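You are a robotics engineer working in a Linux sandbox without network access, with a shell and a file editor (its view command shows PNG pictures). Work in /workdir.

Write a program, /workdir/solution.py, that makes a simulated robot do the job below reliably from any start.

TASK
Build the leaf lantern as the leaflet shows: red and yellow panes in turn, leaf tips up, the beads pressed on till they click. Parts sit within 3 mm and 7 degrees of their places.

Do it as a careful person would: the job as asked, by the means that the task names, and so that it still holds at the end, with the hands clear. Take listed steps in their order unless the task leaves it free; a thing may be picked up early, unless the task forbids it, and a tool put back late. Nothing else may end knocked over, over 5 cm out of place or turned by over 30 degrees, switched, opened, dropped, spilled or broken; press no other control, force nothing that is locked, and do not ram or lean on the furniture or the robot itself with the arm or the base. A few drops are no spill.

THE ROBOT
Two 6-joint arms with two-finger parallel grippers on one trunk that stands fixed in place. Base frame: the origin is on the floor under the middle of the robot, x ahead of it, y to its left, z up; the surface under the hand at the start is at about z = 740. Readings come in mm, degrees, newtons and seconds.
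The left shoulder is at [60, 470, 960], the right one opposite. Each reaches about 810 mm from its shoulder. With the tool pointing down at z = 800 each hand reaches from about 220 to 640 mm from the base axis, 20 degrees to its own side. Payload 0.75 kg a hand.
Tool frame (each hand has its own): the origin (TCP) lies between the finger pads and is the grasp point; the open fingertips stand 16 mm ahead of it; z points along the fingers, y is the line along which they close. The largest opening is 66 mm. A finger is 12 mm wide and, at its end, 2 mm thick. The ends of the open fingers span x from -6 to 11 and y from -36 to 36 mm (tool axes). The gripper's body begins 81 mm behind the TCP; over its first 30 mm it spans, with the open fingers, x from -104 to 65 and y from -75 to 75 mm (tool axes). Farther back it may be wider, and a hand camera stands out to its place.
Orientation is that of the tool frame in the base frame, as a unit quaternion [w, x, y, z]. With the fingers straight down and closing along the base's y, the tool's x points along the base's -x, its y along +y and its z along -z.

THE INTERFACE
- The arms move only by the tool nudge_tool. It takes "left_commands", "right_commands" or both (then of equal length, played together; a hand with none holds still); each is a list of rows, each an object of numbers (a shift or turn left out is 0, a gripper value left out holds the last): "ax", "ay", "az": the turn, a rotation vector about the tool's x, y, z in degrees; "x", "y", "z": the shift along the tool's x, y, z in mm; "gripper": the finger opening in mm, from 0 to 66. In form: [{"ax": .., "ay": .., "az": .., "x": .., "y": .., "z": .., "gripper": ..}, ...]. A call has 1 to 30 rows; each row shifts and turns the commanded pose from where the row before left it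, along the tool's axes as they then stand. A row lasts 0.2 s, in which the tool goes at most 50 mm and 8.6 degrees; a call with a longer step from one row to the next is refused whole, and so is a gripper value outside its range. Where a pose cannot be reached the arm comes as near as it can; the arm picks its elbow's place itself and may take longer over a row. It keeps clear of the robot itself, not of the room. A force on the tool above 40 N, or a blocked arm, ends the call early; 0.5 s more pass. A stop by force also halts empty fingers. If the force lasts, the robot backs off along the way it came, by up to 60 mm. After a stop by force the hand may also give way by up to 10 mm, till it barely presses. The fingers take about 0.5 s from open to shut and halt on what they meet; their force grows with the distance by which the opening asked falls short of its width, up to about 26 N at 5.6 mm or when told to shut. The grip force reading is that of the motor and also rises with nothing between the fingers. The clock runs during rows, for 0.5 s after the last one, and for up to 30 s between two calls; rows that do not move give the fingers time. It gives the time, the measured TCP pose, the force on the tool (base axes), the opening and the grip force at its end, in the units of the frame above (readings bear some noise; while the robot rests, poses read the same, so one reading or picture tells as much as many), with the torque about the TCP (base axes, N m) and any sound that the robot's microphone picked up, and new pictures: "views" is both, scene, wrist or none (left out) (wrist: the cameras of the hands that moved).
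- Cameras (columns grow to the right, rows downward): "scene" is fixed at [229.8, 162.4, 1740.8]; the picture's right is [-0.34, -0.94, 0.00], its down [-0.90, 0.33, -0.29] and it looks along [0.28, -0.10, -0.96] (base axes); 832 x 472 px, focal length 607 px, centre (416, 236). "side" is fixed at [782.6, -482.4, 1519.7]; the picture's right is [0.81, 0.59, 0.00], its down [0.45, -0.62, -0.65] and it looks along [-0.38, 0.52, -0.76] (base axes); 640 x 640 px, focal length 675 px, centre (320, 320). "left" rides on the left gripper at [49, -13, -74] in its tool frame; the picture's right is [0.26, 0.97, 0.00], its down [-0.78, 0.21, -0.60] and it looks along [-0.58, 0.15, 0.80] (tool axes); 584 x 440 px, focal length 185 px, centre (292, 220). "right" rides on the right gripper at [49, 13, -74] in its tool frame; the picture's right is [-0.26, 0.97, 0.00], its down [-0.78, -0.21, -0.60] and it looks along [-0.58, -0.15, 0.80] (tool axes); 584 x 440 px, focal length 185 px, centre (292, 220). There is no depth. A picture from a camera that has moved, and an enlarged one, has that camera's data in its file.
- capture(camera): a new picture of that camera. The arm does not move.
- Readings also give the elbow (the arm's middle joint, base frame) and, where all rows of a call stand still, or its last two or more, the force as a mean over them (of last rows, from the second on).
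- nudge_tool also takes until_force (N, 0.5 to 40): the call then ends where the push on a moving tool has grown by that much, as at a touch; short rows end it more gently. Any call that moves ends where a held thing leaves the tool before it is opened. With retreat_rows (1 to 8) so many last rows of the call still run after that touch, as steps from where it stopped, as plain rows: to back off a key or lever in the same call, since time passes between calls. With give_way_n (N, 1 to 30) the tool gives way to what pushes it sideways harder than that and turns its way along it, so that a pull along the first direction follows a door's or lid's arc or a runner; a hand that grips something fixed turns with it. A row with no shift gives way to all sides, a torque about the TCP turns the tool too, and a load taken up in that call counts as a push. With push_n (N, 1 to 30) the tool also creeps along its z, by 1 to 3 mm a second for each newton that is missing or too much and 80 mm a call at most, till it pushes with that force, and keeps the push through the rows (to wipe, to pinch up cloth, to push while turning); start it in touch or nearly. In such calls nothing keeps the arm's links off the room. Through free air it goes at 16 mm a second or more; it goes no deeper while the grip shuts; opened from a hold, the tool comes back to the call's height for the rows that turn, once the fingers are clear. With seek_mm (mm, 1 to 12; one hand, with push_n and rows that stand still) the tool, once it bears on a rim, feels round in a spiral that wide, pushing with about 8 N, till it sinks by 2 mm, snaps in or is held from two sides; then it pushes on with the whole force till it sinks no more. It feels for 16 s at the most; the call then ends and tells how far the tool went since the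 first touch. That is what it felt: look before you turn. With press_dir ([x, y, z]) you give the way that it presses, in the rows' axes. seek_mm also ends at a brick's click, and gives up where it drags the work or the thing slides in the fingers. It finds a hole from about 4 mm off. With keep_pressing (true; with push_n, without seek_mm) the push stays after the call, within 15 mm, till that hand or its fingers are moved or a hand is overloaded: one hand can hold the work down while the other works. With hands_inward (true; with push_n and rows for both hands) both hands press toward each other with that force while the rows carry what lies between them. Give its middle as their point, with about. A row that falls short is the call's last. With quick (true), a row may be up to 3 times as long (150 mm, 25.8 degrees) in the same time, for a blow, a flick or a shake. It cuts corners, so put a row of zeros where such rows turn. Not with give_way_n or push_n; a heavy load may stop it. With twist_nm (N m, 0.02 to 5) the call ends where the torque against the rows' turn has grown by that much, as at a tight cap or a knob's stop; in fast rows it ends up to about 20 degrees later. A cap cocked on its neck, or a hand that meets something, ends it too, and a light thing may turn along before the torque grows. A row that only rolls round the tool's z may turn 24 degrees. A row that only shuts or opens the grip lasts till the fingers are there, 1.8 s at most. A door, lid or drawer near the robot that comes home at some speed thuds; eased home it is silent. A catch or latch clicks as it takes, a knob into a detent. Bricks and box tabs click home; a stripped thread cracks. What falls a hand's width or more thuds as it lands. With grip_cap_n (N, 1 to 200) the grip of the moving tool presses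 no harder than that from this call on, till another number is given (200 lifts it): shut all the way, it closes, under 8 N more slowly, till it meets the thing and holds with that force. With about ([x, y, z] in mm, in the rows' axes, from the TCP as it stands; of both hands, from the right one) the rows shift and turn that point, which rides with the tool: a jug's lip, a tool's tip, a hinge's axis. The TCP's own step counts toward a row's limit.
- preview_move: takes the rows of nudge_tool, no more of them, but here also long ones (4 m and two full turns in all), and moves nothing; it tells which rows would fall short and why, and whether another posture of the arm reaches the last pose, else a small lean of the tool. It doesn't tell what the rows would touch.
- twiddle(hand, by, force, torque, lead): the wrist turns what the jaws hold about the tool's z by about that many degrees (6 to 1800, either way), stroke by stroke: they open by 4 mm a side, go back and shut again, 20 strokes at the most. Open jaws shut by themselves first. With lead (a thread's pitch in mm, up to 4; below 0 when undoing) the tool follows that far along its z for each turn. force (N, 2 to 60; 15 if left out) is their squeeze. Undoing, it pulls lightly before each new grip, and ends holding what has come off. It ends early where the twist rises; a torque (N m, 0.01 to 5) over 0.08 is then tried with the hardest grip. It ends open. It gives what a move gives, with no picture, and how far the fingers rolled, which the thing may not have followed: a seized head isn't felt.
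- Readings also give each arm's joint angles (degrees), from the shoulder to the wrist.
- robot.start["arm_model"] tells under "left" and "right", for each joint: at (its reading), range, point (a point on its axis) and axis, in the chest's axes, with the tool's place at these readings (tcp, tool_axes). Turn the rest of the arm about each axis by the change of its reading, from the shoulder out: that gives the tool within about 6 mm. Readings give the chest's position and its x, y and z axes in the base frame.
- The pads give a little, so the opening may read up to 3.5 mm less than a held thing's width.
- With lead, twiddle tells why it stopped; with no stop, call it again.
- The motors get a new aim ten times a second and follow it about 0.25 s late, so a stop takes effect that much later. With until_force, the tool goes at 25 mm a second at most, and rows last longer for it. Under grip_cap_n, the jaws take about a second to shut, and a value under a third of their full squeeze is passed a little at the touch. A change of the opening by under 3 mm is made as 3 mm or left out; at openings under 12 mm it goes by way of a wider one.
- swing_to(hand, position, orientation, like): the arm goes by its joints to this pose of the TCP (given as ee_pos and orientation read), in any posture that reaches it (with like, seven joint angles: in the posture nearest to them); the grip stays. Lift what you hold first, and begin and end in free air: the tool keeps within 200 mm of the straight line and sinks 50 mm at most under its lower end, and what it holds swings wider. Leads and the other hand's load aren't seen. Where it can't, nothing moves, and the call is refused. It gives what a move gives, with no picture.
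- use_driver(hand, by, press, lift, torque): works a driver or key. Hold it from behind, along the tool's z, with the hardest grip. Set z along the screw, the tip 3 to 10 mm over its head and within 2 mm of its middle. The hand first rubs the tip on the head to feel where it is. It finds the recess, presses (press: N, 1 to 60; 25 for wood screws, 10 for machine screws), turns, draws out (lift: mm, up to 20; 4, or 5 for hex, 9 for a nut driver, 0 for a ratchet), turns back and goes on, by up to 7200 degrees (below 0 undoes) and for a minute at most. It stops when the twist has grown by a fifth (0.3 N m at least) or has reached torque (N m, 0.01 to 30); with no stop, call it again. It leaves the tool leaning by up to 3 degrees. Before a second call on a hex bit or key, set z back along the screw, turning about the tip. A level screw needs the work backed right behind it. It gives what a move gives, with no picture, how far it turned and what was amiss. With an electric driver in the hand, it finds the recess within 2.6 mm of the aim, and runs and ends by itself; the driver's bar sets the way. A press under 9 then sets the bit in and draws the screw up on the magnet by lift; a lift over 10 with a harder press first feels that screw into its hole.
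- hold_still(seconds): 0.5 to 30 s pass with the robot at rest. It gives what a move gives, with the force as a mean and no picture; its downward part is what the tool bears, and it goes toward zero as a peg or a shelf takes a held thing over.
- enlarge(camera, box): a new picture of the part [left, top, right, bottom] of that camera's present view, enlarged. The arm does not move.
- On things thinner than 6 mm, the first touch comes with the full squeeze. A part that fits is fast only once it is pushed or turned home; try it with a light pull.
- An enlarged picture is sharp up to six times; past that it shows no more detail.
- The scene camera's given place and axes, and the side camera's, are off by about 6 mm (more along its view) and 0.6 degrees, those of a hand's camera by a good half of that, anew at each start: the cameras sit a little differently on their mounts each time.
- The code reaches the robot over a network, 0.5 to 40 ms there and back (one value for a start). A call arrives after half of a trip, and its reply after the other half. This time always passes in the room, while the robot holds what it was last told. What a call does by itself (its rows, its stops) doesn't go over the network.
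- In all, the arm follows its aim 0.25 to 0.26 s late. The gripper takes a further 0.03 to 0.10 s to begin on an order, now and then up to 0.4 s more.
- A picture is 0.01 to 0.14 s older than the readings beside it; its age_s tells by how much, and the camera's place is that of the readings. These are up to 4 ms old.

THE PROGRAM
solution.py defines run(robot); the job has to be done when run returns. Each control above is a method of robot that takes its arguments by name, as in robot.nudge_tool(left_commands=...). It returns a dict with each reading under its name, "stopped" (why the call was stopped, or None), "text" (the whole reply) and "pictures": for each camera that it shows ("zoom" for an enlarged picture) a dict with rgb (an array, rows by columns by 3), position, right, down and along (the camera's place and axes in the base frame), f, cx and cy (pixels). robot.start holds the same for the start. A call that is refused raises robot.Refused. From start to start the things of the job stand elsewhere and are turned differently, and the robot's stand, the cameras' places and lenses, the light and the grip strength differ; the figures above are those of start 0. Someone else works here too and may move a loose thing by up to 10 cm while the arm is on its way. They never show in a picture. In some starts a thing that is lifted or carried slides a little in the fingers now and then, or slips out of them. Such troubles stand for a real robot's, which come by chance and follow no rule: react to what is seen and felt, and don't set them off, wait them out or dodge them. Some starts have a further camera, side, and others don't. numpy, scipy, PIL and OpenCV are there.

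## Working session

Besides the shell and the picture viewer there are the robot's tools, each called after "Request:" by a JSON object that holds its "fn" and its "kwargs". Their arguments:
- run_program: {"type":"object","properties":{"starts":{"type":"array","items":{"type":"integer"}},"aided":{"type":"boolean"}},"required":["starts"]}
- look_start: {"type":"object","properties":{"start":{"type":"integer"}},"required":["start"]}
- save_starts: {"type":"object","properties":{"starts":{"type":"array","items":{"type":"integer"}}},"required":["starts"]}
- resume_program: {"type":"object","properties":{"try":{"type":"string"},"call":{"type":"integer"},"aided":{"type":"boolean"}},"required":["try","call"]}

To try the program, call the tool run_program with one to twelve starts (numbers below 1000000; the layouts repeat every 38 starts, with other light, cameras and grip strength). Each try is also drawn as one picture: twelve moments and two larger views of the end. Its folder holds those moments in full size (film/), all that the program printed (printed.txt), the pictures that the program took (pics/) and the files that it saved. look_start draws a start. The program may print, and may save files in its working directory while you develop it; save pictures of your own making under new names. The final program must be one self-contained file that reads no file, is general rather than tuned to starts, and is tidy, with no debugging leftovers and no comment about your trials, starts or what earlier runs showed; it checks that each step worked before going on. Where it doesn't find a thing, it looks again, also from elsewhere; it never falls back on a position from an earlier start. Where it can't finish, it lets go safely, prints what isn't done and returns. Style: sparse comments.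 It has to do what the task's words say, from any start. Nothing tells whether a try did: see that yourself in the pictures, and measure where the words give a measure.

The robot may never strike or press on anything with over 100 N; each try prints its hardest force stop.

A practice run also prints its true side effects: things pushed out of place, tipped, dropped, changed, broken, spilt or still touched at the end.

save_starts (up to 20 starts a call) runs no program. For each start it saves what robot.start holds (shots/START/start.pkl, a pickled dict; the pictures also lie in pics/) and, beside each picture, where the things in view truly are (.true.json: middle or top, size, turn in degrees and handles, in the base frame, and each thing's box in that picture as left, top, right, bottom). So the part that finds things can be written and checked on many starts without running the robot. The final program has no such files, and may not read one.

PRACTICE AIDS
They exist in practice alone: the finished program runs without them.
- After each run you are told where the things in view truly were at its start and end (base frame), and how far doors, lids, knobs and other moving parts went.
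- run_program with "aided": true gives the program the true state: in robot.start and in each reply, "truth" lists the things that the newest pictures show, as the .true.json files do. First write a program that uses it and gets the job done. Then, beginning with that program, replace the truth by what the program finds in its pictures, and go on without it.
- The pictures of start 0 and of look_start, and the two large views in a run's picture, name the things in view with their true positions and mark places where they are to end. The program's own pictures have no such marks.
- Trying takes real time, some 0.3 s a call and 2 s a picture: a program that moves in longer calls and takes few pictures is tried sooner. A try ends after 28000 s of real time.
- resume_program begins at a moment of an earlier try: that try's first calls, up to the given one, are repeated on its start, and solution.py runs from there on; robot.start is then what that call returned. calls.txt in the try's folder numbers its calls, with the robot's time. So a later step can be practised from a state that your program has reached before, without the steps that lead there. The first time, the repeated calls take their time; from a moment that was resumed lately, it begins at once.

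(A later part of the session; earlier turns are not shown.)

```bash
cd /workdir && cat src/d_shapes.py src/e_sight.py
```

```text
# ---------------------------------------------------------------- shapes

def block(xs, ys, zs):
    return np.array(list(itertools.product(xs, ys, zs)), float)


def lathe(profile, n=20, phase=0.0):
    return np.concatenate([ring(r, z, n, phase) for r, z in profile])


def stack(outline, *levels):
    return np.concatenate([np.c_[outline[:, :2], np.full(len(outline), z)] for z in levels])


def triangle(side, corner, z=0.0):
    """A triangle with cut corners, one of them toward +x; the arguments are distances from its middle."""
    half = (2 * side - corner) / math.sqrt(3)
    return np.concatenate([apply(turn(EZ, a), [[corner, -half, z], [corner, half, z]]) for a in (0, 120, 240)])


def hexagon(flat, corner, z=0.0):
    """A hexagon with blunt corners toward multiples of 60 degrees."""
    half = 2 * flat - math.sqrt(3) * corner
    return np.concatenate([apply(turn(EZ, a), [[corner, -half, z], [corner, half, z]]) for a in range(0, 360, 60)])


class Solid:
    """A convex body. Its colour is one name, or a pair for its level faces and its sides."""

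    def __init__(self, pts, colour=None):
        hull = ConvexHull(pts)
        first, face = np.unique(np.round(hull.equations, 3) + 0.0, axis=0, return_index=True, return_inverse=True)[1:]
        self.planes, self.points, face = hull.equations[first], pts[hull.vertices], face.ravel()
        self.middle = (self.points.min(0) + self.points.max(0)) / 2
        self.radius = np.linalg.norm(self.points - self.middle, axis=1).max()
        level, side = colour if isinstance(colour, tuple) else (colour, colour)
        self.colours = [level if abs(n) > 0.99 else side for n in self.planes[:, 2]]
        self.edges = [(*pts[np.delete(hull.simplices[i], k)], face[i], face[j])
                      for i, around in enumerate(hull.neighbors) for k, j in enumerate(around) if face[i] != face[j]]
        self.facets = pts[hull.simplices]

    def distance(self, pts):
        return (self.planes[:, :3] @ pts.T + self.planes[:, 3:]).max(0)

    def hides(self, eye, pts, grow):
        """Which points the body, grown by so much, hides from eye."""
        rate = (pts - eye) @ self.planes[:, :3].T
        at = (grow - self.planes[:, :3] @ eye - self.planes[:, 3]) / np.where(np.abs(rate) < 1e-9, 1e-9, rate)
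        return np.maximum(np.where(rate < 0, at, 0).max(1), 0) < np.minimum(np.where(rate < 0, 1, at).min(1), 1)

    def skin(self, pitch):
        """Points all over its surface."""
        pts = [self.points]
        for a, b, c in self.facets:
            n = int(max(np.linalg.norm(d) for d in (a - b, b - c, c - a)) / pitch * 1.5) + 1
            i, j = np.nonzero(np.add.outer(np.arange(n + 1), np.arange(n + 1)) <= n)
            pts.append(a + np.outer(i / n, b - a) + np.outer(j / n, c - a))
        pts = np.concatenate(pts)
        free, tree, kept = np.ones(len(pts), bool), cKDTree(pts), []
        for i in np.argsort(-(np.abs(pts @ self.planes[:, :3].T + self.planes[:, 3]) < 0.01).sum(1), kind="stable"):
            if free[i]:
                kept.append(i)
                free[tree.query_ball_point(pts[i], pitch * 0.8)] = False
        return pts[kept]


class Cloud:
    """Surface points, each with the clearance that it needs beyond the margin asked for."""

    def __init__(self, pts, need=0.0):
        self.pts, self.need, self.tree = pts, need, cKDTree(pts)


class Obstacles:
    def __init__(self, solids):
        self.placed, self.solids = solids, [(solid, inv(T)) for solid, T in solids]
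        self.centres = np.array([apply(T, solid.middle) for solid, T in solids])
        self.radii = np.array([solid.radius for solid, _ in solids])

    def room(self, cloud, T, enough=30.0):
        least, gaps = enough, cloud.tree.query(apply(inv(T), self.centres))[0] - self.radii
        for i in np.argsort(gaps):
            if gaps[i] - 4 > least or least < -3:
                break
            solid, back = self.solids[i]
            least = min(least, (solid.distance(apply(back @ T, cloud.pts)) - cloud.need).min())
        return least


class Kind:
    """A kind of thing: convex bodies, and samples along the outlines of its patches of colour.

    Faces that are seen at a slant whose sine is under gloss mirror their surroundings.
    """

    def __init__(self, name, solids, marks=(), pitch=3.0, skip=None, gloss=0.0, least=1):
        self.name, self.solids, self.gloss = name, solids, gloss
        self.points = np.concatenate([s.points for s in solids])
        self.middle = (self.points.min(0) + self.points.max(0)) / 2
        self.radius = np.linalg.norm(self.points - self.middle, axis=1).max()
        self.cloud = Cloud(np.concatenate([s.skin(8) for s in solids]))
        rows = []

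        def add(a, b, inward, face, beyond, colour, pitch):
            n = max(int(np.linalg.norm(b - a) / pitch) + 1, least)
            for at in a + np.outer((np.arange(n) + 0.5) / n, b - a):
                if not (skip and skip(at)):
                    rows.append((at, unit(b - a), inward, face, beyond, colour))

        for s in solids:
            for a, b, f, g in s.edges:
                face, other = s.planes[f, :3], s.planes[g, :3]
                if s.colours[f]:
                    inward = unit(face * (face @ other) - other)
                    add(a, b, inward, face, other * (s.colours[f] == s.colours[g]), s.colours[f], pitch)
        for loop, face, colour in marks:
            for a, b in zip(loop, np.roll(loop, 1, 0)):
                out = unit(np.cross(b - a, face))
                add(a, b, out * np.sign(out @ (a - loop.mean(0))), face, np.zeros(3), colour, pitch * 0.7)
        if rows:
            self.at, self.along, self.inward, self.face, self.beyond, self.colour = map(np.array, zip(*rows))


PIN_RING, BASE_TOP, RECESS = 62.0, 29.0, 4.0
TENON, POST_TOP, PIN_TOP, ROOF_THICK = 12.0, 102.0, 117.0, 6.0
PANE_WIDE, PANE_HIGH, BEAD_HIGH, TABLE = 54.0, 88.0, 15.8, -9.0
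SPOKES = [turn(EZ, 60 * k) @ shift(PIN_RING) for k in range(6)]


def in_groove(p):
    radius, off = np.hypot(p[0], p[1]), wrap(math.degrees(math.atan2(p[1], p[0])) - 60, 120)
    return radius > 7 and abs(off) < 22 or radius < 7 and abs(p[2] - TENON) < 0.1


BASE = Kind("base", [Solid(stack(hexagon(71.0, 80.6), 0, BASE_TOP), ("wood", None))],
            [(apply(S @ turn(EZ, 180), triangle(4.15, 6.7, BASE_TOP)), EZ, "wood") for S in SPOKES], 6,
            skip=lambda p: p[2] < 1 or np.hypot(p[0], p[1]) > 79.5)
ROOF = Kind("roof", [Solid(stack(hexagon(67.4, 76.8), 0, ROOF_THICK), ("wood", None)),
                     Solid(lathe([(11, 6), (11, 21)]), "brown"),
                     Solid(lathe([(11, 21), (13, 24), (13, 29), (11, 31)]), "brown")],
            [(apply(S, ring(2.9, z, 8)), n, "wood") for S in SPOKES for z, n in ((0, -EZ), (ROOF_THICK, EZ))], 6,
            skip=lambda p: np.hypot(p[0], p[1]) > 75.5 or abs(p[2] - 21) < 0.1)
LIGHT = Kind("tea light", [Solid(lathe([(19, 0), (19, 17)], 24), ("white", None)),
                           Solid(lathe([(3, 17), (5, 25), (0.8, 38)], 8))])
POST = Kind("post", [Solid(lathe([(9.24, TENON), (9.24, POST_TOP)], 6, 30), "brown"),
                     Solid(np.r_[triangle(2.8, 4.55), stack(triangle(4.0, 6.5), 2.5, TENON)], "brown"),
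                     Solid(lathe([(2.5, POST_TOP), (2.5, PIN_TOP - 4), (0.8, PIN_TOP)], 12), "wood")],
            [(apply(turn(EZ, a), [(3.6, -1.85, POST_TOP), (9, -1.85, POST_TOP), (9, 1.85, POST_TOP), (3.6, 1.85, POST_TOP)]),
              EZ, "brown") for a in (60, 180, 300)], skip=in_groove)
PANE = Kind("pane", [Solid(np.r_[block((-0.8, 0.8), (-25.5, 25.5), (0,)),
                                 block((-1.5, 1.5), (-27, 27), (2.5, PANE_HIGH))], "black")],
            [(np.array([[x, -20, 7], [x, 20, 7], [x, 20, 81], [x, -20, 81]]), EX * np.sign(x), "black") for x in (-1.5, 1.5)],
            4, gloss=0.35, least=5)
BEAD = Kind("bead", [Solid(lathe([(6, 0), (7.85, 3), (7.85, 12), (5.45, BEAD_HIGH)], 16), ("any", "rust"))], pitch=2.0)
RACK = Kind("rack", [Solid(block((-28, 28), (-17, 17), (0, 13)))])
STAND = Kind("stand", [Solid(block((-7, 7), (-21, 21), (0, 13)))])
FOREARM = Kind("forearm", [Solid(lathe([(50, -45), (50, 320)], 8))])
TRUNK = [Solid(block((-200, x), (-650, 650), (600, z))) for x, z in ((185, 795), (140, 848))] + [
    Solid(lathe([(75, 800), (75, 1050)], 8) + (60, y, 0)) for y in (-470, 470)]


class Thing:
    """A thing in its pose T. Once fitted it has a slot, and it is fast unless it has yet to click.

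    sunk is how deep it sticks in the lantern short of a slot; sure is whether it is known which way up it is.
    """

    def __init__(self, kind, T, colour=None):
        self.kind, self.T, self.origin, self.colour = kind, T, T, colour
        self.slot, self.fast, self.sunk, self.sure = None, True, 0.0, kind is not BEAD

    @property
    def middle(self):
        return apply(self.T, self.kind.middle)

    @property
    def solids(self):
        return [(solid, self.T) for solid in self.kind.solids]


def jaw(*sections):
    return np.concatenate([block((x0, x1), (y0, y1), (z,)) for x0, x1, y0, y1, z in sections])


class Hand:
    """The gripper's bodies in the tool's frame."""

    TIP, WAIST, HEEL = (-2.7, 7, 0, 2, 16), (-21, 18.5, 1, 21, -32), (-29, 29, 2, 27, -46)
    FINGER = Solid(jaw(TIP, HEEL, (-24, 24, 2, 27, -72)))
    FINGER_SEEN = [Solid(jaw(TIP, WAIST)), Solid(jaw(WAIST, HEEL, (-29, 29, 2, 27, -56), (-22, 22, 2, 27, -72)))]
    FINGER_SKIN = FINGER.skin(5)

    def __init__(self, side):
        y = -14 if side == "left" else 14
        self.body = [Solid(b) for b in (
            block((-23, 23), (-76, 76), (-100, -72)), block((-38, 30), (-28, 28), (-135, -78)),
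            np.array([(x, w, z) for w in (-24, 24) for x, z in ((-36, -112), (-62, -106), (-98, -90), (-108, -94),
                                                                (-119, -122), (-80, -141), (-36, -134))], float),
            lathe([(42, -135), (45, -225)], 8),
            np.r_[block((22,), (y - 4, y + 4), (-86, -78)), block((44, 64), (y - 12, y + 12), (-91, -72)), [[57, y, -68]]])]
        self.body_skin, self.clouds = np.concatenate([s.skin(11) for s in self.body]), {}

    @staticmethod
    def sides(opening):
        return [frame(np.diag([1.0, s, 1]), (0, s * opening / 2, 0)) for s in (-1, 1)]

    def cloud(self, openings):
        """The hand's skin at one opening, or at all between two."""
        least, most = key = round(np.min(openings)), round(np.max(openings))
        if key not in self.clouds:
            sides = [S for opening in np.linspace(least, most, math.ceil((most - least) / 25) + 1) for S in self.sides(opening)]
            pts = np.concatenate([apply(S, self.FINGER_SKIN) for S in sides] + [self.body_skin])
            self.clouds[key] = Cloud(pts, np.clip(-pts[:, 2] / 20, 0, 4))
        return self.clouds[key]

    def solids(self, T, opening):
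        return [(self.FINGER, T @ S) for S in self.sides(opening)] + [(s, T) for s in self.body]

    def seen_solids(self, T, opening):
        return [(s, T @ S) for S in self.sides(opening) for s in self.FINGER_SEEN] + [(self.body[0], T)]


# ---------------------------------------------------------------- sight

Fit = collections.namedtuple("Fit", "T cov share count")
SCATTER = np.random.default_rng(0).normal(size=(1500, 6))


def doubt(shifts, turns, R=np.eye(3)):
    """The covariance of a pose from its spreads, in mm and degrees, along the axes R."""
    root = np.kron(np.eye(2), R[:3, :3]) * np.r_[shifts, np.array(turns) * RAD]
    return root @ root.T + np.diag([1e-4] * 3 + [1e-8] * 3)


def hidden(eye, pts, solids, grow):
    out = np.zeros(len(pts), bool)
    rays = unit(pts - eye)
    for solid, T in solids:
        to = apply(T, solid.middle) - eye
        near = np.nonzero((to @ to - (rays @ to) ** 2 < (solid.radius + 1) ** 2) & ~out)[0]
        if len(near):
            out[near] = solid.hides(apply(inv(T), eye), apply(inv(T), pts[near]), grow)
    return out


def outline(view, things, blockers):
    """Points on the things' edges that the view shows: places, normals in the picture, and inner colours."""
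    eye, parts = view.T[:3, 3], []
    for thing in things:
        kind, sight = thing.kind, unit(apply(inv(thing.T), eye) - thing.kind.at)
        facing = (kind.face * sight).sum(1)
        rows = (facing > 0) & ((kind.beyond * sight).sum(1) <= kind.gloss * (facing > kind.gloss))
        colour = np.where(facing > kind.gloss, kind.colour, "any")
        at = apply(thing.T, kind.at)
        rows = np.nonzero(rows & view.shows(view.project(at)))[0]
        others = blockers + [s for t in things if t is not thing for s in t.solids]
        rows = rows[~hidden(eye, at[rows], thing.solids, -0.3) & ~hidden(eye, at[rows], others, 0.8)]
        R = thing.T[:3, :3].T
        parts.append((at[rows], kind.along[rows] @ R, kind.inward[rows] @ R, colour[rows]))
    at, along, inward, colour = map(np.concatenate, zip(*parts))
    px = view.project(at)
    normal = unit((view.project(at + along * 0.1) - px) @ [[0, 1], [-1, 0]] + 1e-12)
    normal *= np.where(((view.project(at + inward * 0.1) - px) * normal).sum(1) > 0, -1, 1)[:, None]
    return at, normal, colour


def crossings(view, px, normal, colour, reach):
    """Along each normal, the likeliest places where its colour ends, and how likely they are."""
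    steps = np.arange(-reach - 3, reach + 4)
    rgb = view.colours(px[:, None] + steps[:, None] * normal[:, None])
    member = np.zeros(rgb.shape[:2])
    for name in set(colour):
        member[colour == name] = view.tint(name, rgb[colour == name])
    rgb = rgb.astype(np.float32)
    slope = np.linalg.norm(rgb[:, 2:] - rgb[:, :-2], axis=2)[:, 1:-1]
    before, here, after = slope[:, :-2], slope[:, 1:-1], slope[:, 2:]
    inner = np.maximum.reduce([member[:, :-6], member[:, 1:-5], member[:, 2:-4]])
    outer = np.minimum(member[:, 6:], member[:, 5:-1])
    contrast = here / (rgb[:, 3:-3].mean(2) + 30)
    worth = (here >= before) * (here > after) * soft(contrast, 0.04, 0.2) * inner * (1 - 0.7 * outer)
    place = steps[3:-3] + np.clip((after - before) / (4 * here - 2 * before - 2 * after + 1e-6), -1, 1)
    best = np.argsort(-worth * (1 - 0.4 * np.abs(steps[3:-3]) / reach), 1)[:, :4]
    return np.take_along_axis(place, best, 1), np.take_along_axis(worth, best, 1)


def evidence(views, things, blockers, centre, search):
    """For each edge point: its shift by a change of pose, the crossings near it, and their noise, in pixels."""
    parts = []
    for view in views:
        at, normal, colour = outline(view, things, blockers)
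        if len(at):
            p = view.local(at)
            grad = np.c_[normal, -(normal * p[:, :2]).sum(1) / p[:, 2]] * view.f / p[:, 2:] @ view.T[:3, :3].T
            J = np.c_[grad, np.cross(at - centre, grad)]
            noise = np.hypot(0.45, 0.18 * np.linalg.norm(grad, axis=1))
            reach = int(min(np.max(2.5 * np.sqrt(((J @ search) * J).sum(1)) + 3 * noise) + 2, 90))
            parts.append((J, *crossings(view, view.project(at), normal, colour, reach), noise))
    return [np.concatenate(p) for p in zip(*parts)]


def fit(things, views, blockers, F, prior, rounds=3):
    """Move the things as one with the frame F, to where their outlines lie on the pictures' edges."""
    T, search, hold = F, prior, np.linalg.inv(prior)
    for n in range(rounds):
        moved = [Thing(t.kind, T @ inv(F) @ t.T) for t in things]
        found = evidence(views, moved, blockers, T[:3, 3], search)
        if not found or len(found[0]) < 8:
            return Fit(F, prior, 0.0, 0)
        J, place, worth, noise = found
        spread, gone = np.sqrt(((J @ search) * J).sum(1)), gap(F, T)
        step, rows, fineness = np.zeros(7), np.arange(len(J)), 0.3
        if np.median(spread / noise) > 3:
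            some = rows[::1 + len(rows) // 160]
            for scale, fineness in ((1.2, 0.3), (0.35, 0.12)):
                trials = step[:6] + scale * SCATTER @ np.linalg.cholesky(search).T
                e = (place[some] - (trials @ J[some].T)[..., None]) / np.hypot(fineness * spread, 2 * noise)[some, None]
                score = (worth[some] / (1 + e * e)).max(2).mean(1)
                step[:6] = trials[np.argmax(score - 0.004 * (((trials + gone) @ hold) * (trials + gone)).sum(1))]
        # The seventh unknown is how much larger than life blur and glare make things look.
        A = np.c_[J, np.ones(len(J))]
        for share in np.array([1, 1, 0.6, 0.6, 0.3, 0.3, 0, 0, 0]) * fineness:
            width = np.hypot(share * spread, 2 * noise)
            e = place - (A @ step)[:, None]
            weight = worth / (1 + (e / width[:, None]) ** 2) ** 2
            e, weight = e[rows, weight.argmax(1)], weight.max(1)
            w = weight / width ** 2
            H = (A.T * w) @ A + block_diag(hold, 4)
            step += np.linalg.solve(H, (A.T * w) @ e - np.r_[hold @ (gone + step[:6]), 4 * step[6]])
        T, cov = nudged(T, step[:6]), np.linalg.inv(H)[:6, :6]
        search = cov + prior * 0.03 / (n + 1) ** 2
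    return Fit(T, cov, float(np.minimum(weight * 2, 1).mean()), len(J))


def mosaic(views, colour, z, xs, ys, known=()):
    """How much each place of a level has a colour, over the views that show it, and how well it is seen."""
    pts = np.stack([*np.meshgrid(xs, ys, indexing="ij"), np.full((len(xs), len(ys)), float(z))], -1)
    total, seen = np.zeros(pts.shape[:2]), np.zeros(pts.shape[:2])
    for view in views:
        px, covered = view.project(pts), np.zeros(view.size[::-1], np.uint8)
        for solid, T in known:
            corners = apply(T, solid.points)
            if view.local(corners)[:, 2].min() > 5:
                cv2.fillConvexPoly(covered, cv2.convexHull(view.project(corners).round().astype(np.int32)), 1)
        cell = np.clip(px, 0, view.size - 1).astype(int)
        free = view.shows(px) & (cv2.dilate(covered, np.ones((3, 3), np.uint8))[cell[..., 1], cell[..., 0]] == 0)
        weight = free * np.minimum(1, 220 / np.linalg.norm(pts - view.T[:3, 3], axis=-1)) ** 3
        total += weight * view.tint(colour, view.colours(px))
        seen += weight
    return total / (seen + 0.05), seen


def peaks(score, xs, ys, apart, floor, most):
    score, found = score.copy(), []
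    while score.max() > floor and len(found) < most:
        i, j = np.unravel_index(score.argmax(), score.shape)
        found.append((xs[i], ys[j], score[i, j]))
        score[np.hypot(*np.meshgrid(xs - xs[i], ys - ys[j], indexing="ij")) < apart] = 0
    return found
```

```bash
cd /workdir && cat src/f_bench.py src/g_plan.py
```

```text
# ---------------------------------------------------------------- the bench

# A way for a thing to rest. Its cues are colours (None for a pane's own) at heights, each with a radius;
# good is the share of its outline that has to show.
Posture = collections.namedtuple("Posture", "pose cues yaws good", defaults=[0.42])
ON_SIDE, OVER = turn(EY, -90), turn(EY, 180)
ALL_ROUND, SIXTH = range(0, 360, 30), range(0, 60, 15)
POSTURES = {
    BASE: [Posture(np.eye(4), [("wood", BASE_TOP, 35)], SIXTH)],
    POST: [Posture(shift(z=1), [("brown", z, 3) for z in (30, 55, 80, 100)], (0, 30))],
    ROOF: [Posture(np.eye(4), [("brown", 17, 6), ("brown", 29, 6), ("wood", ROOF_THICK, 25)], SIXTH)],
    LIGHT: [Posture(np.eye(4), [("white", 17, 9)], [0])],
    PANE: [Posture(np.eye(4), [(None, z, 3) for z in (40, 50, 75)], range(0, 180, 30))],
    BEAD: [Posture(np.eye(4), [("orange", 6, 4)], [0], 0.33)],
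}


def nearest_views(views, point, most=6):
    views = [v for v in views if v.shows(v.project(point))]
    return sorted(views, key=lambda v: np.linalg.norm(v.T[:3, 3] - point) / v.f)[:most]


def groove_heading(views, post):
    """A standing post's heading, from the three notches in its top."""
    pts, total = post.T[:3, 3] + ring(6, POST_TOP, 72), np.zeros(72)
    for view in nearest_views(views, pts.mean(0), 8):
        px, eye = view.project(pts), view.T[:3, 3]
        shown = view.shows(px) & ~hidden(eye, pts, post.solids[2:], 0.7)
        if shown.mean() > 0.6:
            tone = tones(view.colours(px[None])[0])
            odd = np.minimum(np.linalg.norm(tone - np.median(tone[shown], 0), axis=1), 0.6)
            total += shown * (odd - odd[shown].mean()) * (view.f / np.linalg.norm(eye - pts[0])) ** 2
    return np.angle(total @ np.exp(15j * RAD * np.arange(72))) / 3 / RAD - 60


def hollowness(views, bead, height, outward):
    """How much darker the middle of a bead's end is than its rim, by each view that faces it, and how squarely."""
    for view in views:
        pts = apply(bead.T, np.r_[ring(1.2, height, 12), ring(4.3, height, 12)])
        facing = outward * bead.T[:3, 2] @ unit(view.T[:3, 3] - pts.mean(0))
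        if facing > 0.25 and view.shows(view.project(pts)).all():
            light = tones(view.colours(view.project(pts)[None])[0])[:, 2]
            yield np.median(light[12:]) - np.median(light[:12]), facing


class Bench:
    """What is known of the mat and the things on it."""

    def __init__(self, views, trunk):
        xs, ys = np.arange(150, 800, 3.0), np.arange(-700, 800, 3.0)
        labels, count = ndimage.label(ndimage.binary_opening(mosaic(views, "green", 0, xs, ys)[0] > 0.5))
        if not count:
            raise Trouble("the mat was not found")
        i, j = np.nonzero(labels == np.argmax(np.bincount(labels[labels > 0])))
        self.low, self.high = np.array([xs[i.min()], ys[j.min()]]), np.array([xs[i.max()], ys[j.max()]])
        (x0, y0), (x1, y1) = self.low - 2, self.high + 2
        leaflet = np.r_[block((x1 + 10, x1 + 300), (y0, y1), (TABLE,)), block((x1 + 165, x1 + 300), (y0, y1), (270,))]
        self.fixed = trunk + [(Solid(pts), np.eye(4)) for pts in (
            block((x0, x1), (y0, y1), (-60, 0)), block((-400, 900), (-900, 900), (-200, TABLE)), leaflet,
            block((x0, x1 + 100), (y1 + 45, y1 + 700), (TABLE, 40)))]
        self.things = []

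    def grounds(self, xy, unsure=0.0):
        """The levels on which a thing may stand there."""
        inside = min((xy[:2] - self.low).min(), (self.high - xy[:2]).min()) + 1
        return [z for z, possible in ((0.0, inside >= -unsure), (TABLE, inside < unsure)) if possible]

    def spread(self, shares):
        """Two points across the mat at each of these shares of its length."""
        return [np.r_[self.low + (self.high - self.low) * (u, v), 30] for v in shares for u in (0.25, 0.75)]

    def all(self, kind, colour=None):
        return [t for t in self.things if t.kind is kind and colour in (None, t.colour)]

    def solids(self, *but):
        return [s for t in self.things if t not in but for s in t.solids]

    def refit(self, thing, views, shifts, turns, blockers=()):
        middle = shift(*thing.middle)
        found = fit([thing], views, self.solids(thing) + list(blockers), middle, doubt(shifts, turns))
        return found._replace(T=found.T @ inv(middle) @ thing.T)

    def pose_bead(self, bead, views):
        """Fit a bead that may stand either way up or lie; its hole tells its foot. Also how clear that is."""
        centred = shift(z=-BEAD_HIGH / 2)
        bead.T = self.refit(bead, views, (4, 4, 4), (0, 0, 0)).T
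        middle = shift(*bead.middle)
        fits = []
        for R in [np.eye(4), OVER] + [turn(EZ, yaw) @ ON_SIDE for yaw in ALL_ROUND]:
            bead.T = middle @ R @ centred
            fits.append(self.refit(bead, views, (1, 1, 1), (9, 9, 9)))
        bead.T = max(fits, key=lambda f: f.share).T
        votes = [outward * facing * (0.35 - min(darker, 0.7)) for height, outward in ((0, -1), (BEAD_HIGH, 1))
                 for darker, facing in hollowness(views, bead, height, outward)]
        if sum(votes) < 0:
            bead.T = bead.T @ inv(centred) @ OVER @ centred
        found = self.refit(bead, views, (1, 1, 1), (6, 6, 6))
        bead.T = found.T
        axis = found.T[:3, 2]
        steady = EZ * np.sign(axis[2]) if abs(axis[2]) > 0.98 else unit(axis * (1, 1, 0)) if abs(axis[2]) < 0.15 else axis
        middle = bead.middle
        level = min(self.grounds(middle, 8), key=lambda z: abs(z + BEAD_HIGH / 2 - middle[2]))
        if abs(level + BEAD_HIGH / 2 - middle[2]) < 2.5:
            middle[2] = level + BEAD_HIGH / 2
        bead.T = shift(*middle) @ frame(rot(np.cross(axis, steady)) @ found.T[:3, :3]) @ centred
        return found.share, abs(sum(votes))

    def find(self, views, kind, wanted, colour=None):
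        """Things of a kind, not known yet, that the views show."""
        xs, ys = (np.arange(a - 80, b + 80, 2.0) for a, b in zip(self.low, self.high))
        region = np.outer((xs > self.low[0] - 50) & (xs < self.high[0] + 15), (ys > self.low[1] - 60) & (ys < self.high[1] + 45))
        found = []
        for posture in POSTURES[kind]:
            score = np.prod([ndimage.gaussian_filter(mosaic(views, name or colour, z, xs, ys, self.solids())[0], radius / 2)
                             for name, z, radius in posture.cues], 0) ** (1 / len(posture.cues))
            size = posture.cues[0][2]
            score = (score - ndimage.gaussian_filter(score, size * 2)) * region
            for x, y, value in peaks(score, xs, ys, 10 + size, 0.12, 2 * wanted + 5):
                if len(found) == wanted:
                    break
                tries = [Thing(kind, upright((x, y, z), yaw) @ posture.pose, colour)
                         for yaw in posture.yaws for z in self.grounds(np.array([x, y]), 12)]
                near = nearest_views(views, tries[0].middle)
                spread, tilt = 2 + size / 3, 1.5 * (kind is PANE)
                best = max((self.refit(t, near, (spread, spread, 0), (tilt, tilt, 10 * (len(posture.yaws) > 1))) for t in tries),
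                           key=lambda f: f.share)
                thing = Thing(kind, best.T, colour)
                if kind is POST and lean(thing.T) < 10:
                    thing.T = upright(thing.T[:3, 3], groove_heading(views, thing))
                    thing.T = self.refit(thing, near, (0.5, 0.5, 0), (0, 0, 7)).T
                P('   cand',kind.name,x,y,round(value,2),best.T[:3,3],round(heading(thing.T)),round(best.share,2),best.count)  # dev
                if best.share > posture.good and not any(np.linalg.norm(t.middle - thing.middle) < 13 for t in self.things):
                    found.append(thing)
                    self.things.append(thing)
        return found

    def add_holders(self):
        """The racks and stands under the posts and panes. The racks' sockets lie alike, and square to their row."""
        posts = self.all(POST)
        common = np.angle(sum(np.exp(3j * RAD * heading(post.T)) for post in posts)) / 3 / RAD
        for post in posts:
            to = min((p.middle - post.middle for p in posts if p is not post), key=np.linalg.norm, default=EY)
            row, own = math.degrees(math.atan2(to[1], to[0])), heading(post.T)
            own = common if abs(wrap(own - common, 120)) < 40 else own
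            post.T = post.origin = upright(post.T[:3, 3], own - wrap(own - row, 30))
            self.things.append(Thing(RACK, upright(post.T[:3, 3], row)))
        self.things += [Thing(STAND, pane.T) for pane in self.all(PANE)]


# ---------------------------------------------------------------- planning

# A grasp's pose is the tool's in the thing's frame; slack is how much less room than usual will do for it.
Grasp = collections.namedtuple("Grasp", "name pose width opening cost slack", defaults=[0])
# The fitting: how high over its place the part meets its seat and is clear of it; the cost of letting it slide home so far.
Handling = collections.namedtuple("Handling", "grasps turns entry clear drops lift hands")
Step = collections.namedtuple("Step", "verb arm grasp T")
STAND_OFF, ROOMY, TRANSFER = 45.0, 16.0, 5.0


def grasps(points, yaws, tilts, width, opening, pad, cost=0.0):
    return [Grasp((p, yaw, tilt), pointing(p, yaw, tilt) @ shift(-pad[0], 0, -pad[1]), width, opening,
                  cost + 0.2 * i + abs(tilt) / 90) for i, p in enumerate(points) for yaw in yaws for tilt in tilts]


def turns(count):
    return np.array([turn(EZ, 360 * k / count) for k in range(count)])


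PIN_FREE = PIN_TOP - POST_TOP - ROOF_THICK
TILTS = (0, 15, 30, 42, 52, 62)
HANDLING = {
    LIGHT: Handling(grasps([(0, 0, 13)], [0], TILTS[:5], 38, 54, (3, 12)), turns(24), RECESS, RECESS + 5, {0: 0}, 15, False),
    POST: Handling(grasps([(0, 0, 85), (0, 0, 60), (0, 0, 32)], [30, 90], TILTS + (-25, 90, -90), 16, 32, (1.5, 5)),
                   turns(3), TENON, TENON + 5, {0: 0}, 20, True),
    PANE: Handling(grasps([(0, 0, 76), (0, 13, 78), (0, -14, 74), (0, -16, 40), (0, -16, 20)], [90], TILTS + (-25, 72, 90), 3, 18, (2, 8))
                   + grasps([(0, 0, 77), (0, 0, 45), (0, 0, 22)], [0], TILTS + (90, -90), PANE_WIDE, 66, (2, 10), 1.0),
                   turns(2), POST_TOP - TENON, PIN_TOP - TENON + 5, {d: d / 20 for d in range(0, 49, 8)}, 20, True),
    ROOF: Handling(grasps([(0, 0, 26.5)], [0, 15, 30, 45], TILTS[:5], 26, 46, (2, 7)),
                   turns(6), PIN_TOP - POST_TOP, PIN_TOP - POST_TOP + 6, {0: 0}, 15, False),
    BEAD: Handling(grasps([(0, 0, BEAD_HIGH / 2)], [0], range(-165, 181, 15), 15.6, 29, (2.5, 12.5)),
                   turns(24), PIN_FREE, PIN_FREE + 5, {0: 0, 2: 2, 4: 2.2}, 15, False),
}
# A bead is pressed with the tips of the shut fingers, or else gripped.
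PRESSING = [poke for tilt in TILTS[:4] for poke in grasps([(0, 0, BEAD_HIGH)], [0], [tilt], 0, 0, (6 if tilt else 2, 16))]
PRESSING += grasps([(0, 0, BEAD_HIGH / 2 + 1.5)], [0], TILTS[:5], 15.6, 29, (2.5, 12.5), 1.0)


def strain(q):
    """How ill a posture suits fine work."""
    q = np.degrees(q)
    return 2.5 * soft(q[2], 55, 15) ** 2 + 1.5 * soft(q[4], 45, 12) ** 2 + abs(q[3]) / 150 + abs(q[5]) / 300


def awkward(tool):
    """A cost for slanted fingers, more so with the camera on their upper side."""
    return 1.2 * abs(tool[2, 0]) ** 2 + 2.5 * max(tool[2, 0], 0) + 8 * abs(tool[2, 1])


def wrist_within(arm, tools, reach=597):
    wrists = tools[..., :3, :3] @ arm.chain.wrist_in_tool + tools[..., :3, 3]
    return np.linalg.norm(wrists - apply(arm.cal.stand(), arm.chain.shoulder), axis=-1) < reach


def postures(arm, grasp, kind, T, rise):
    """The thing's like-looking poses at T that the arm reaches with this grasp, also that much higher; best first."""
    poses, found, margins = T @ HANDLING[kind].turns, [], (17 - 3 * grasp.slack, 13 - 2 * grasp.slack)
    tools = poses @ grasp.pose
    fine = (tools[:, 2, 2] < -0.4 + grasp.slack / 10) & (np.abs(tools[:, 2, 1]) < 0.2)
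    fine &= wrist_within(arm, raised(tools, rise), 602 + 2 * grasp.slack)
    for pose, tool in zip(poses[fine], tools[fine]):
        low, high = arm.reachable(tool, *margins), arm.reachable(raised(tool, rise), *margins)
        if low is not None and high is not None and arm.reachable(tool @ shift(z=-STAND_OFF), 8, 6) is not None:
            found.append((max(strain(low), strain(high)) + awkward(tool), pose))
    return sorted(found, key=lambda f: f[0])


def tightness(arm, grasp, tool, rise, obstacles):
    """A cost for little room round the hand as it opens, backs off or rises; None if there is none."""
    least = 6.0
    for opening, T in ([(grasp.opening, tool @ shift(z=-d)) for d in (0, 15, 30, STAND_OFF)]
                       + [(grasp.width, raised(tool, z)) for z in (0, 12, rise)]):
        least = obstacles.room(arm.hand.cloud(opening), T, least)
        if least < 1 - 0.7 * grasp.slack:
            return None
    return (6 - least) / 4


def taking(arm, grasp, kind, T, obstacles, lift):
    """The best way to take up or set down a thing at T with this grasp: its cost and the thing's pose."""
    best = None
    for cost, pose in postures(arm, grasp, kind, T, lift):
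        if best is None or cost + 0.4 < best[0]:
            tight = tightness(arm, grasp, pose @ grasp.pose, lift, obstacles)
            if tight is not None and (best is None or cost + tight < best[0]):
                best = cost + tight, pose
    return best


def seating(arm, grasp, kind, pose, obstacles, limit=99.0):
    """The cost, if under the limit, of fitting a part in this very pose, and how far it is to slide home."""
    best, handling = None, HANDLING[kind]
    for drop, cost in handling.drops.items():
        if cost + 0.4 < limit:
            tight = tightness(arm, grasp, raised(pose @ grasp.pose, drop), handling.clear - drop, obstacles)
            if tight is not None and cost + tight < limit:
                limit = cost + tight
                best = limit, drop
    return best


def fitting(arm, grasp, kind, T, obstacles):
    """The best way to fit a part at T with this grasp: its cost and the part's pose."""
    best = None
    for cost, pose in postures(arm, grasp, kind, T, HANDLING[kind].clear):
        if kind is BEAD and (best is None or cost < best[0]):
            cost += 3 * hidden((pose @ grasp.pose @ arm.cal.lens())[:3, 3], apply(pose, ring(12, 6)), obstacles.placed, 2).mean()
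        seat = seating(arm, grasp, kind, pose, obstacles, (best[0] if best else 99) - cost)
        if seat:
            best = cost + seat[0], pose
    return best and (best[0] + grasp.cost, best[1])


def handing(giver, held, taker, grasp, kind):
    """The best meeting of two hands on a thing: its cost, the giver's pose, and the thing's as the taker sees it."""
    best, sign = None, 1 if giver.side == "left" else -1
    hand = Obstacles(giver.hand.solids(np.eye(4), held.opening))
    for twist in HANDLING[kind].turns:
        across = inv(held.pose) @ twist @ grasp.pose
        room = hand.room(taker.hand.cloud(grasp.opening), across, 24)
        if room < 12 or hand.room(taker.hand.cloud(grasp.opening), across @ shift(z=-25), 24) < 12:
            continue
        tools = np.array([pointing((x, sign * 10, 250), -sign * yaw, tilt)
                          for x in (330, 400) for yaw in (20, 50, 80) for tilt in (0, 25, 50)])
        for tool in tools[wrist_within(giver, tools, 585) & wrist_within(taker, tools @ across, 585)]:
            qs = giver.reachable(tool), taker.reachable(tool @ across), taker.reachable(tool @ across @ shift(z=-STAND_OFF))
            if all(q is not None for q in qs) and (tool @ across)[2, 2] < -0.2:
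                cost = (strain(qs[0]) + strain(qs[1])) / 2 + (24 - room) / 6
                if best is None or cost < best[0]:
                    best = cost, tool, tool @ inv(held.pose) @ twist
    return best


def rests(bench, arms, thing):
    """Poses in which a thing can be set down on a free part of the mat, to be taken anew."""
    size, rim = thing.kind.radius, 30 + thing.kind.radius
    xs, ys = (np.arange(a + rim, b - rim, 10.0) for a, b in zip(bench.low, bench.high))
    spots = np.array([(x, y, 6) for x in xs for y in ys])
    free = np.min([solid.distance(apply(inv(T), spots)) for solid, T in bench.solids(thing)], 0) - size
    far = [np.linalg.norm(spots - apply(arm.cal.stand(), arm.chain.shoulder), axis=1) for arm in arms]
    for distance in (np.maximum(*far), *far):
        for spot in spots[free > 15][np.argsort((np.maximum(distance, 430) - 2 * np.minimum(free, 65))[free > 15])[:1]]:
            yield shift(*spot[:2])
            if thing.kind is BEAD:
                yield from (upright((*spot[:2], 7.8), yaw) @ ON_SIDE @ shift(z=-BEAD_HIGH / 2) for yaw in ALL_ROUND)


def route(bench, arms, things, goal, failures, slack):
    """The cheapest steps that bring one of the things to the goal, by way of the other hand or the mat if need be.

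    things gives for each the cost of choosing it; steps that have failed cost more.
    """
    kind = next(iter(things)).kind
    handling = HANDLING[kind]
    holder = next((arm for arm in arms if arm.thing in things), None)
    options = [grasp._replace(slack=slack) for grasp in handling.grasps] + ([holder.held(slack + 1)] if holder else [])
    holds = [(arm, i) for arm in arms for i in range(len(handling.grasps))]
    around = functools.cache(lambda thing: Obstacles(bench.fixed + bench.solids(thing)))
    seated = Obstacles(bench.fixed + bench.solids(*[t for t in things if t.sunk or holder]))
    spots = functools.cache(lambda thing: list(rests(bench, arms, thing)))
    fits = functools.cache(lambda arm, i: fitting(arm, options[i], kind, goal, seated))
    least = min([fits(*hold)[0] for hold in holds if fits(*hold)], default=None)
    if least is None:
        return None
    queue, count, done = [], itertools.count(), set()

    def rest_of(state):
        hold = state[1:] if isinstance(state[1], Arm) else None
        return 0 if state[1] == "goal" else least if not hold else min((fits(*hold) or [99])[0], least + TRANSFER)

    def push(cost, state, steps, work=None):
        if state not in done:
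            heapq.heappush(queue, (cost + rest_of(state), next(count), cost, state, steps, work))

    @functools.cache
    def on_bench(verb, thing, spot, arm, i):
        T, sunk = (thing.T, thing.sunk) if spot is None else (spots(thing)[spot], 0)
        found = taking(arm, options[i], kind, T, around(thing), handling.lift + sunk)
        return found and (found[0], [Step(verb, arm, options[i], found[1])])

    def hand_over(arm, i, j):
        found = handing(arm, options[i], arm.other, options[j], kind)
        return found and (found[0], [Step("offer", arm, options[i], found[1]), Step("take", arm.other, options[j], found[2])])

    def fit_in(arm, i):
        return fits(arm, i) and (fits(arm, i)[0], [Step("fit", arm, options[i], fits(arm, i)[1])])

    for thing in [holder.thing] if holder else things:
        push(0 if holder else things[thing], (thing, holder, len(options) - 1) if holder else (thing, None), [])
    while queue:
        _, _, cost, state, steps, work = heapq.heappop(queue)
        if state in done or cost > 4 * TRANSFER + 20 + things[state[0]]:
            continue
        if work:
            found = work()
            if found:
                shunned = sum(2 * failures[step.verb, step.arm, step.grasp.name] ** 2 for step in found[1])
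                push(cost + found[0] + shunned, state, steps + found[1])
            continue
        done.add(state)
        thing, where = state[:2]
        if where == "goal":
            return thing, steps, cost
        if not isinstance(where, Arm):
            for arm, i in holds:
                push(cost, (thing, arm, i), steps, functools.partial(on_bench, "take", thing, where, arm, i))
            continue
        arm, i = state[1:]
        push(cost, (thing, "goal"), steps, functools.partial(fit_in, arm, i))
        if handling.hands:
            for j in range(len(handling.grasps)):
                push(cost + TRANSFER, (thing, arm.other, j), steps, functools.partial(hand_over, arm, i, j))
        else:
            for spot in range(len(spots(thing))):
                push(cost + TRANSFER, (thing, spot), steps, functools.partial(on_bench, "rest", thing, spot, arm, i))


def best_route(*problem):
    """A route with the usual room, or with less where that saves much."""
    best = None
    for slack in (0, 1, 2):
        if best is None or len(best[1]) > 4:
            found = route(*problem, slack)
            if found and (best is None or found[2] + 4 * slack < best[2]):
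                best = found[0], found[1], found[2] + 4 * slack
    return best
```

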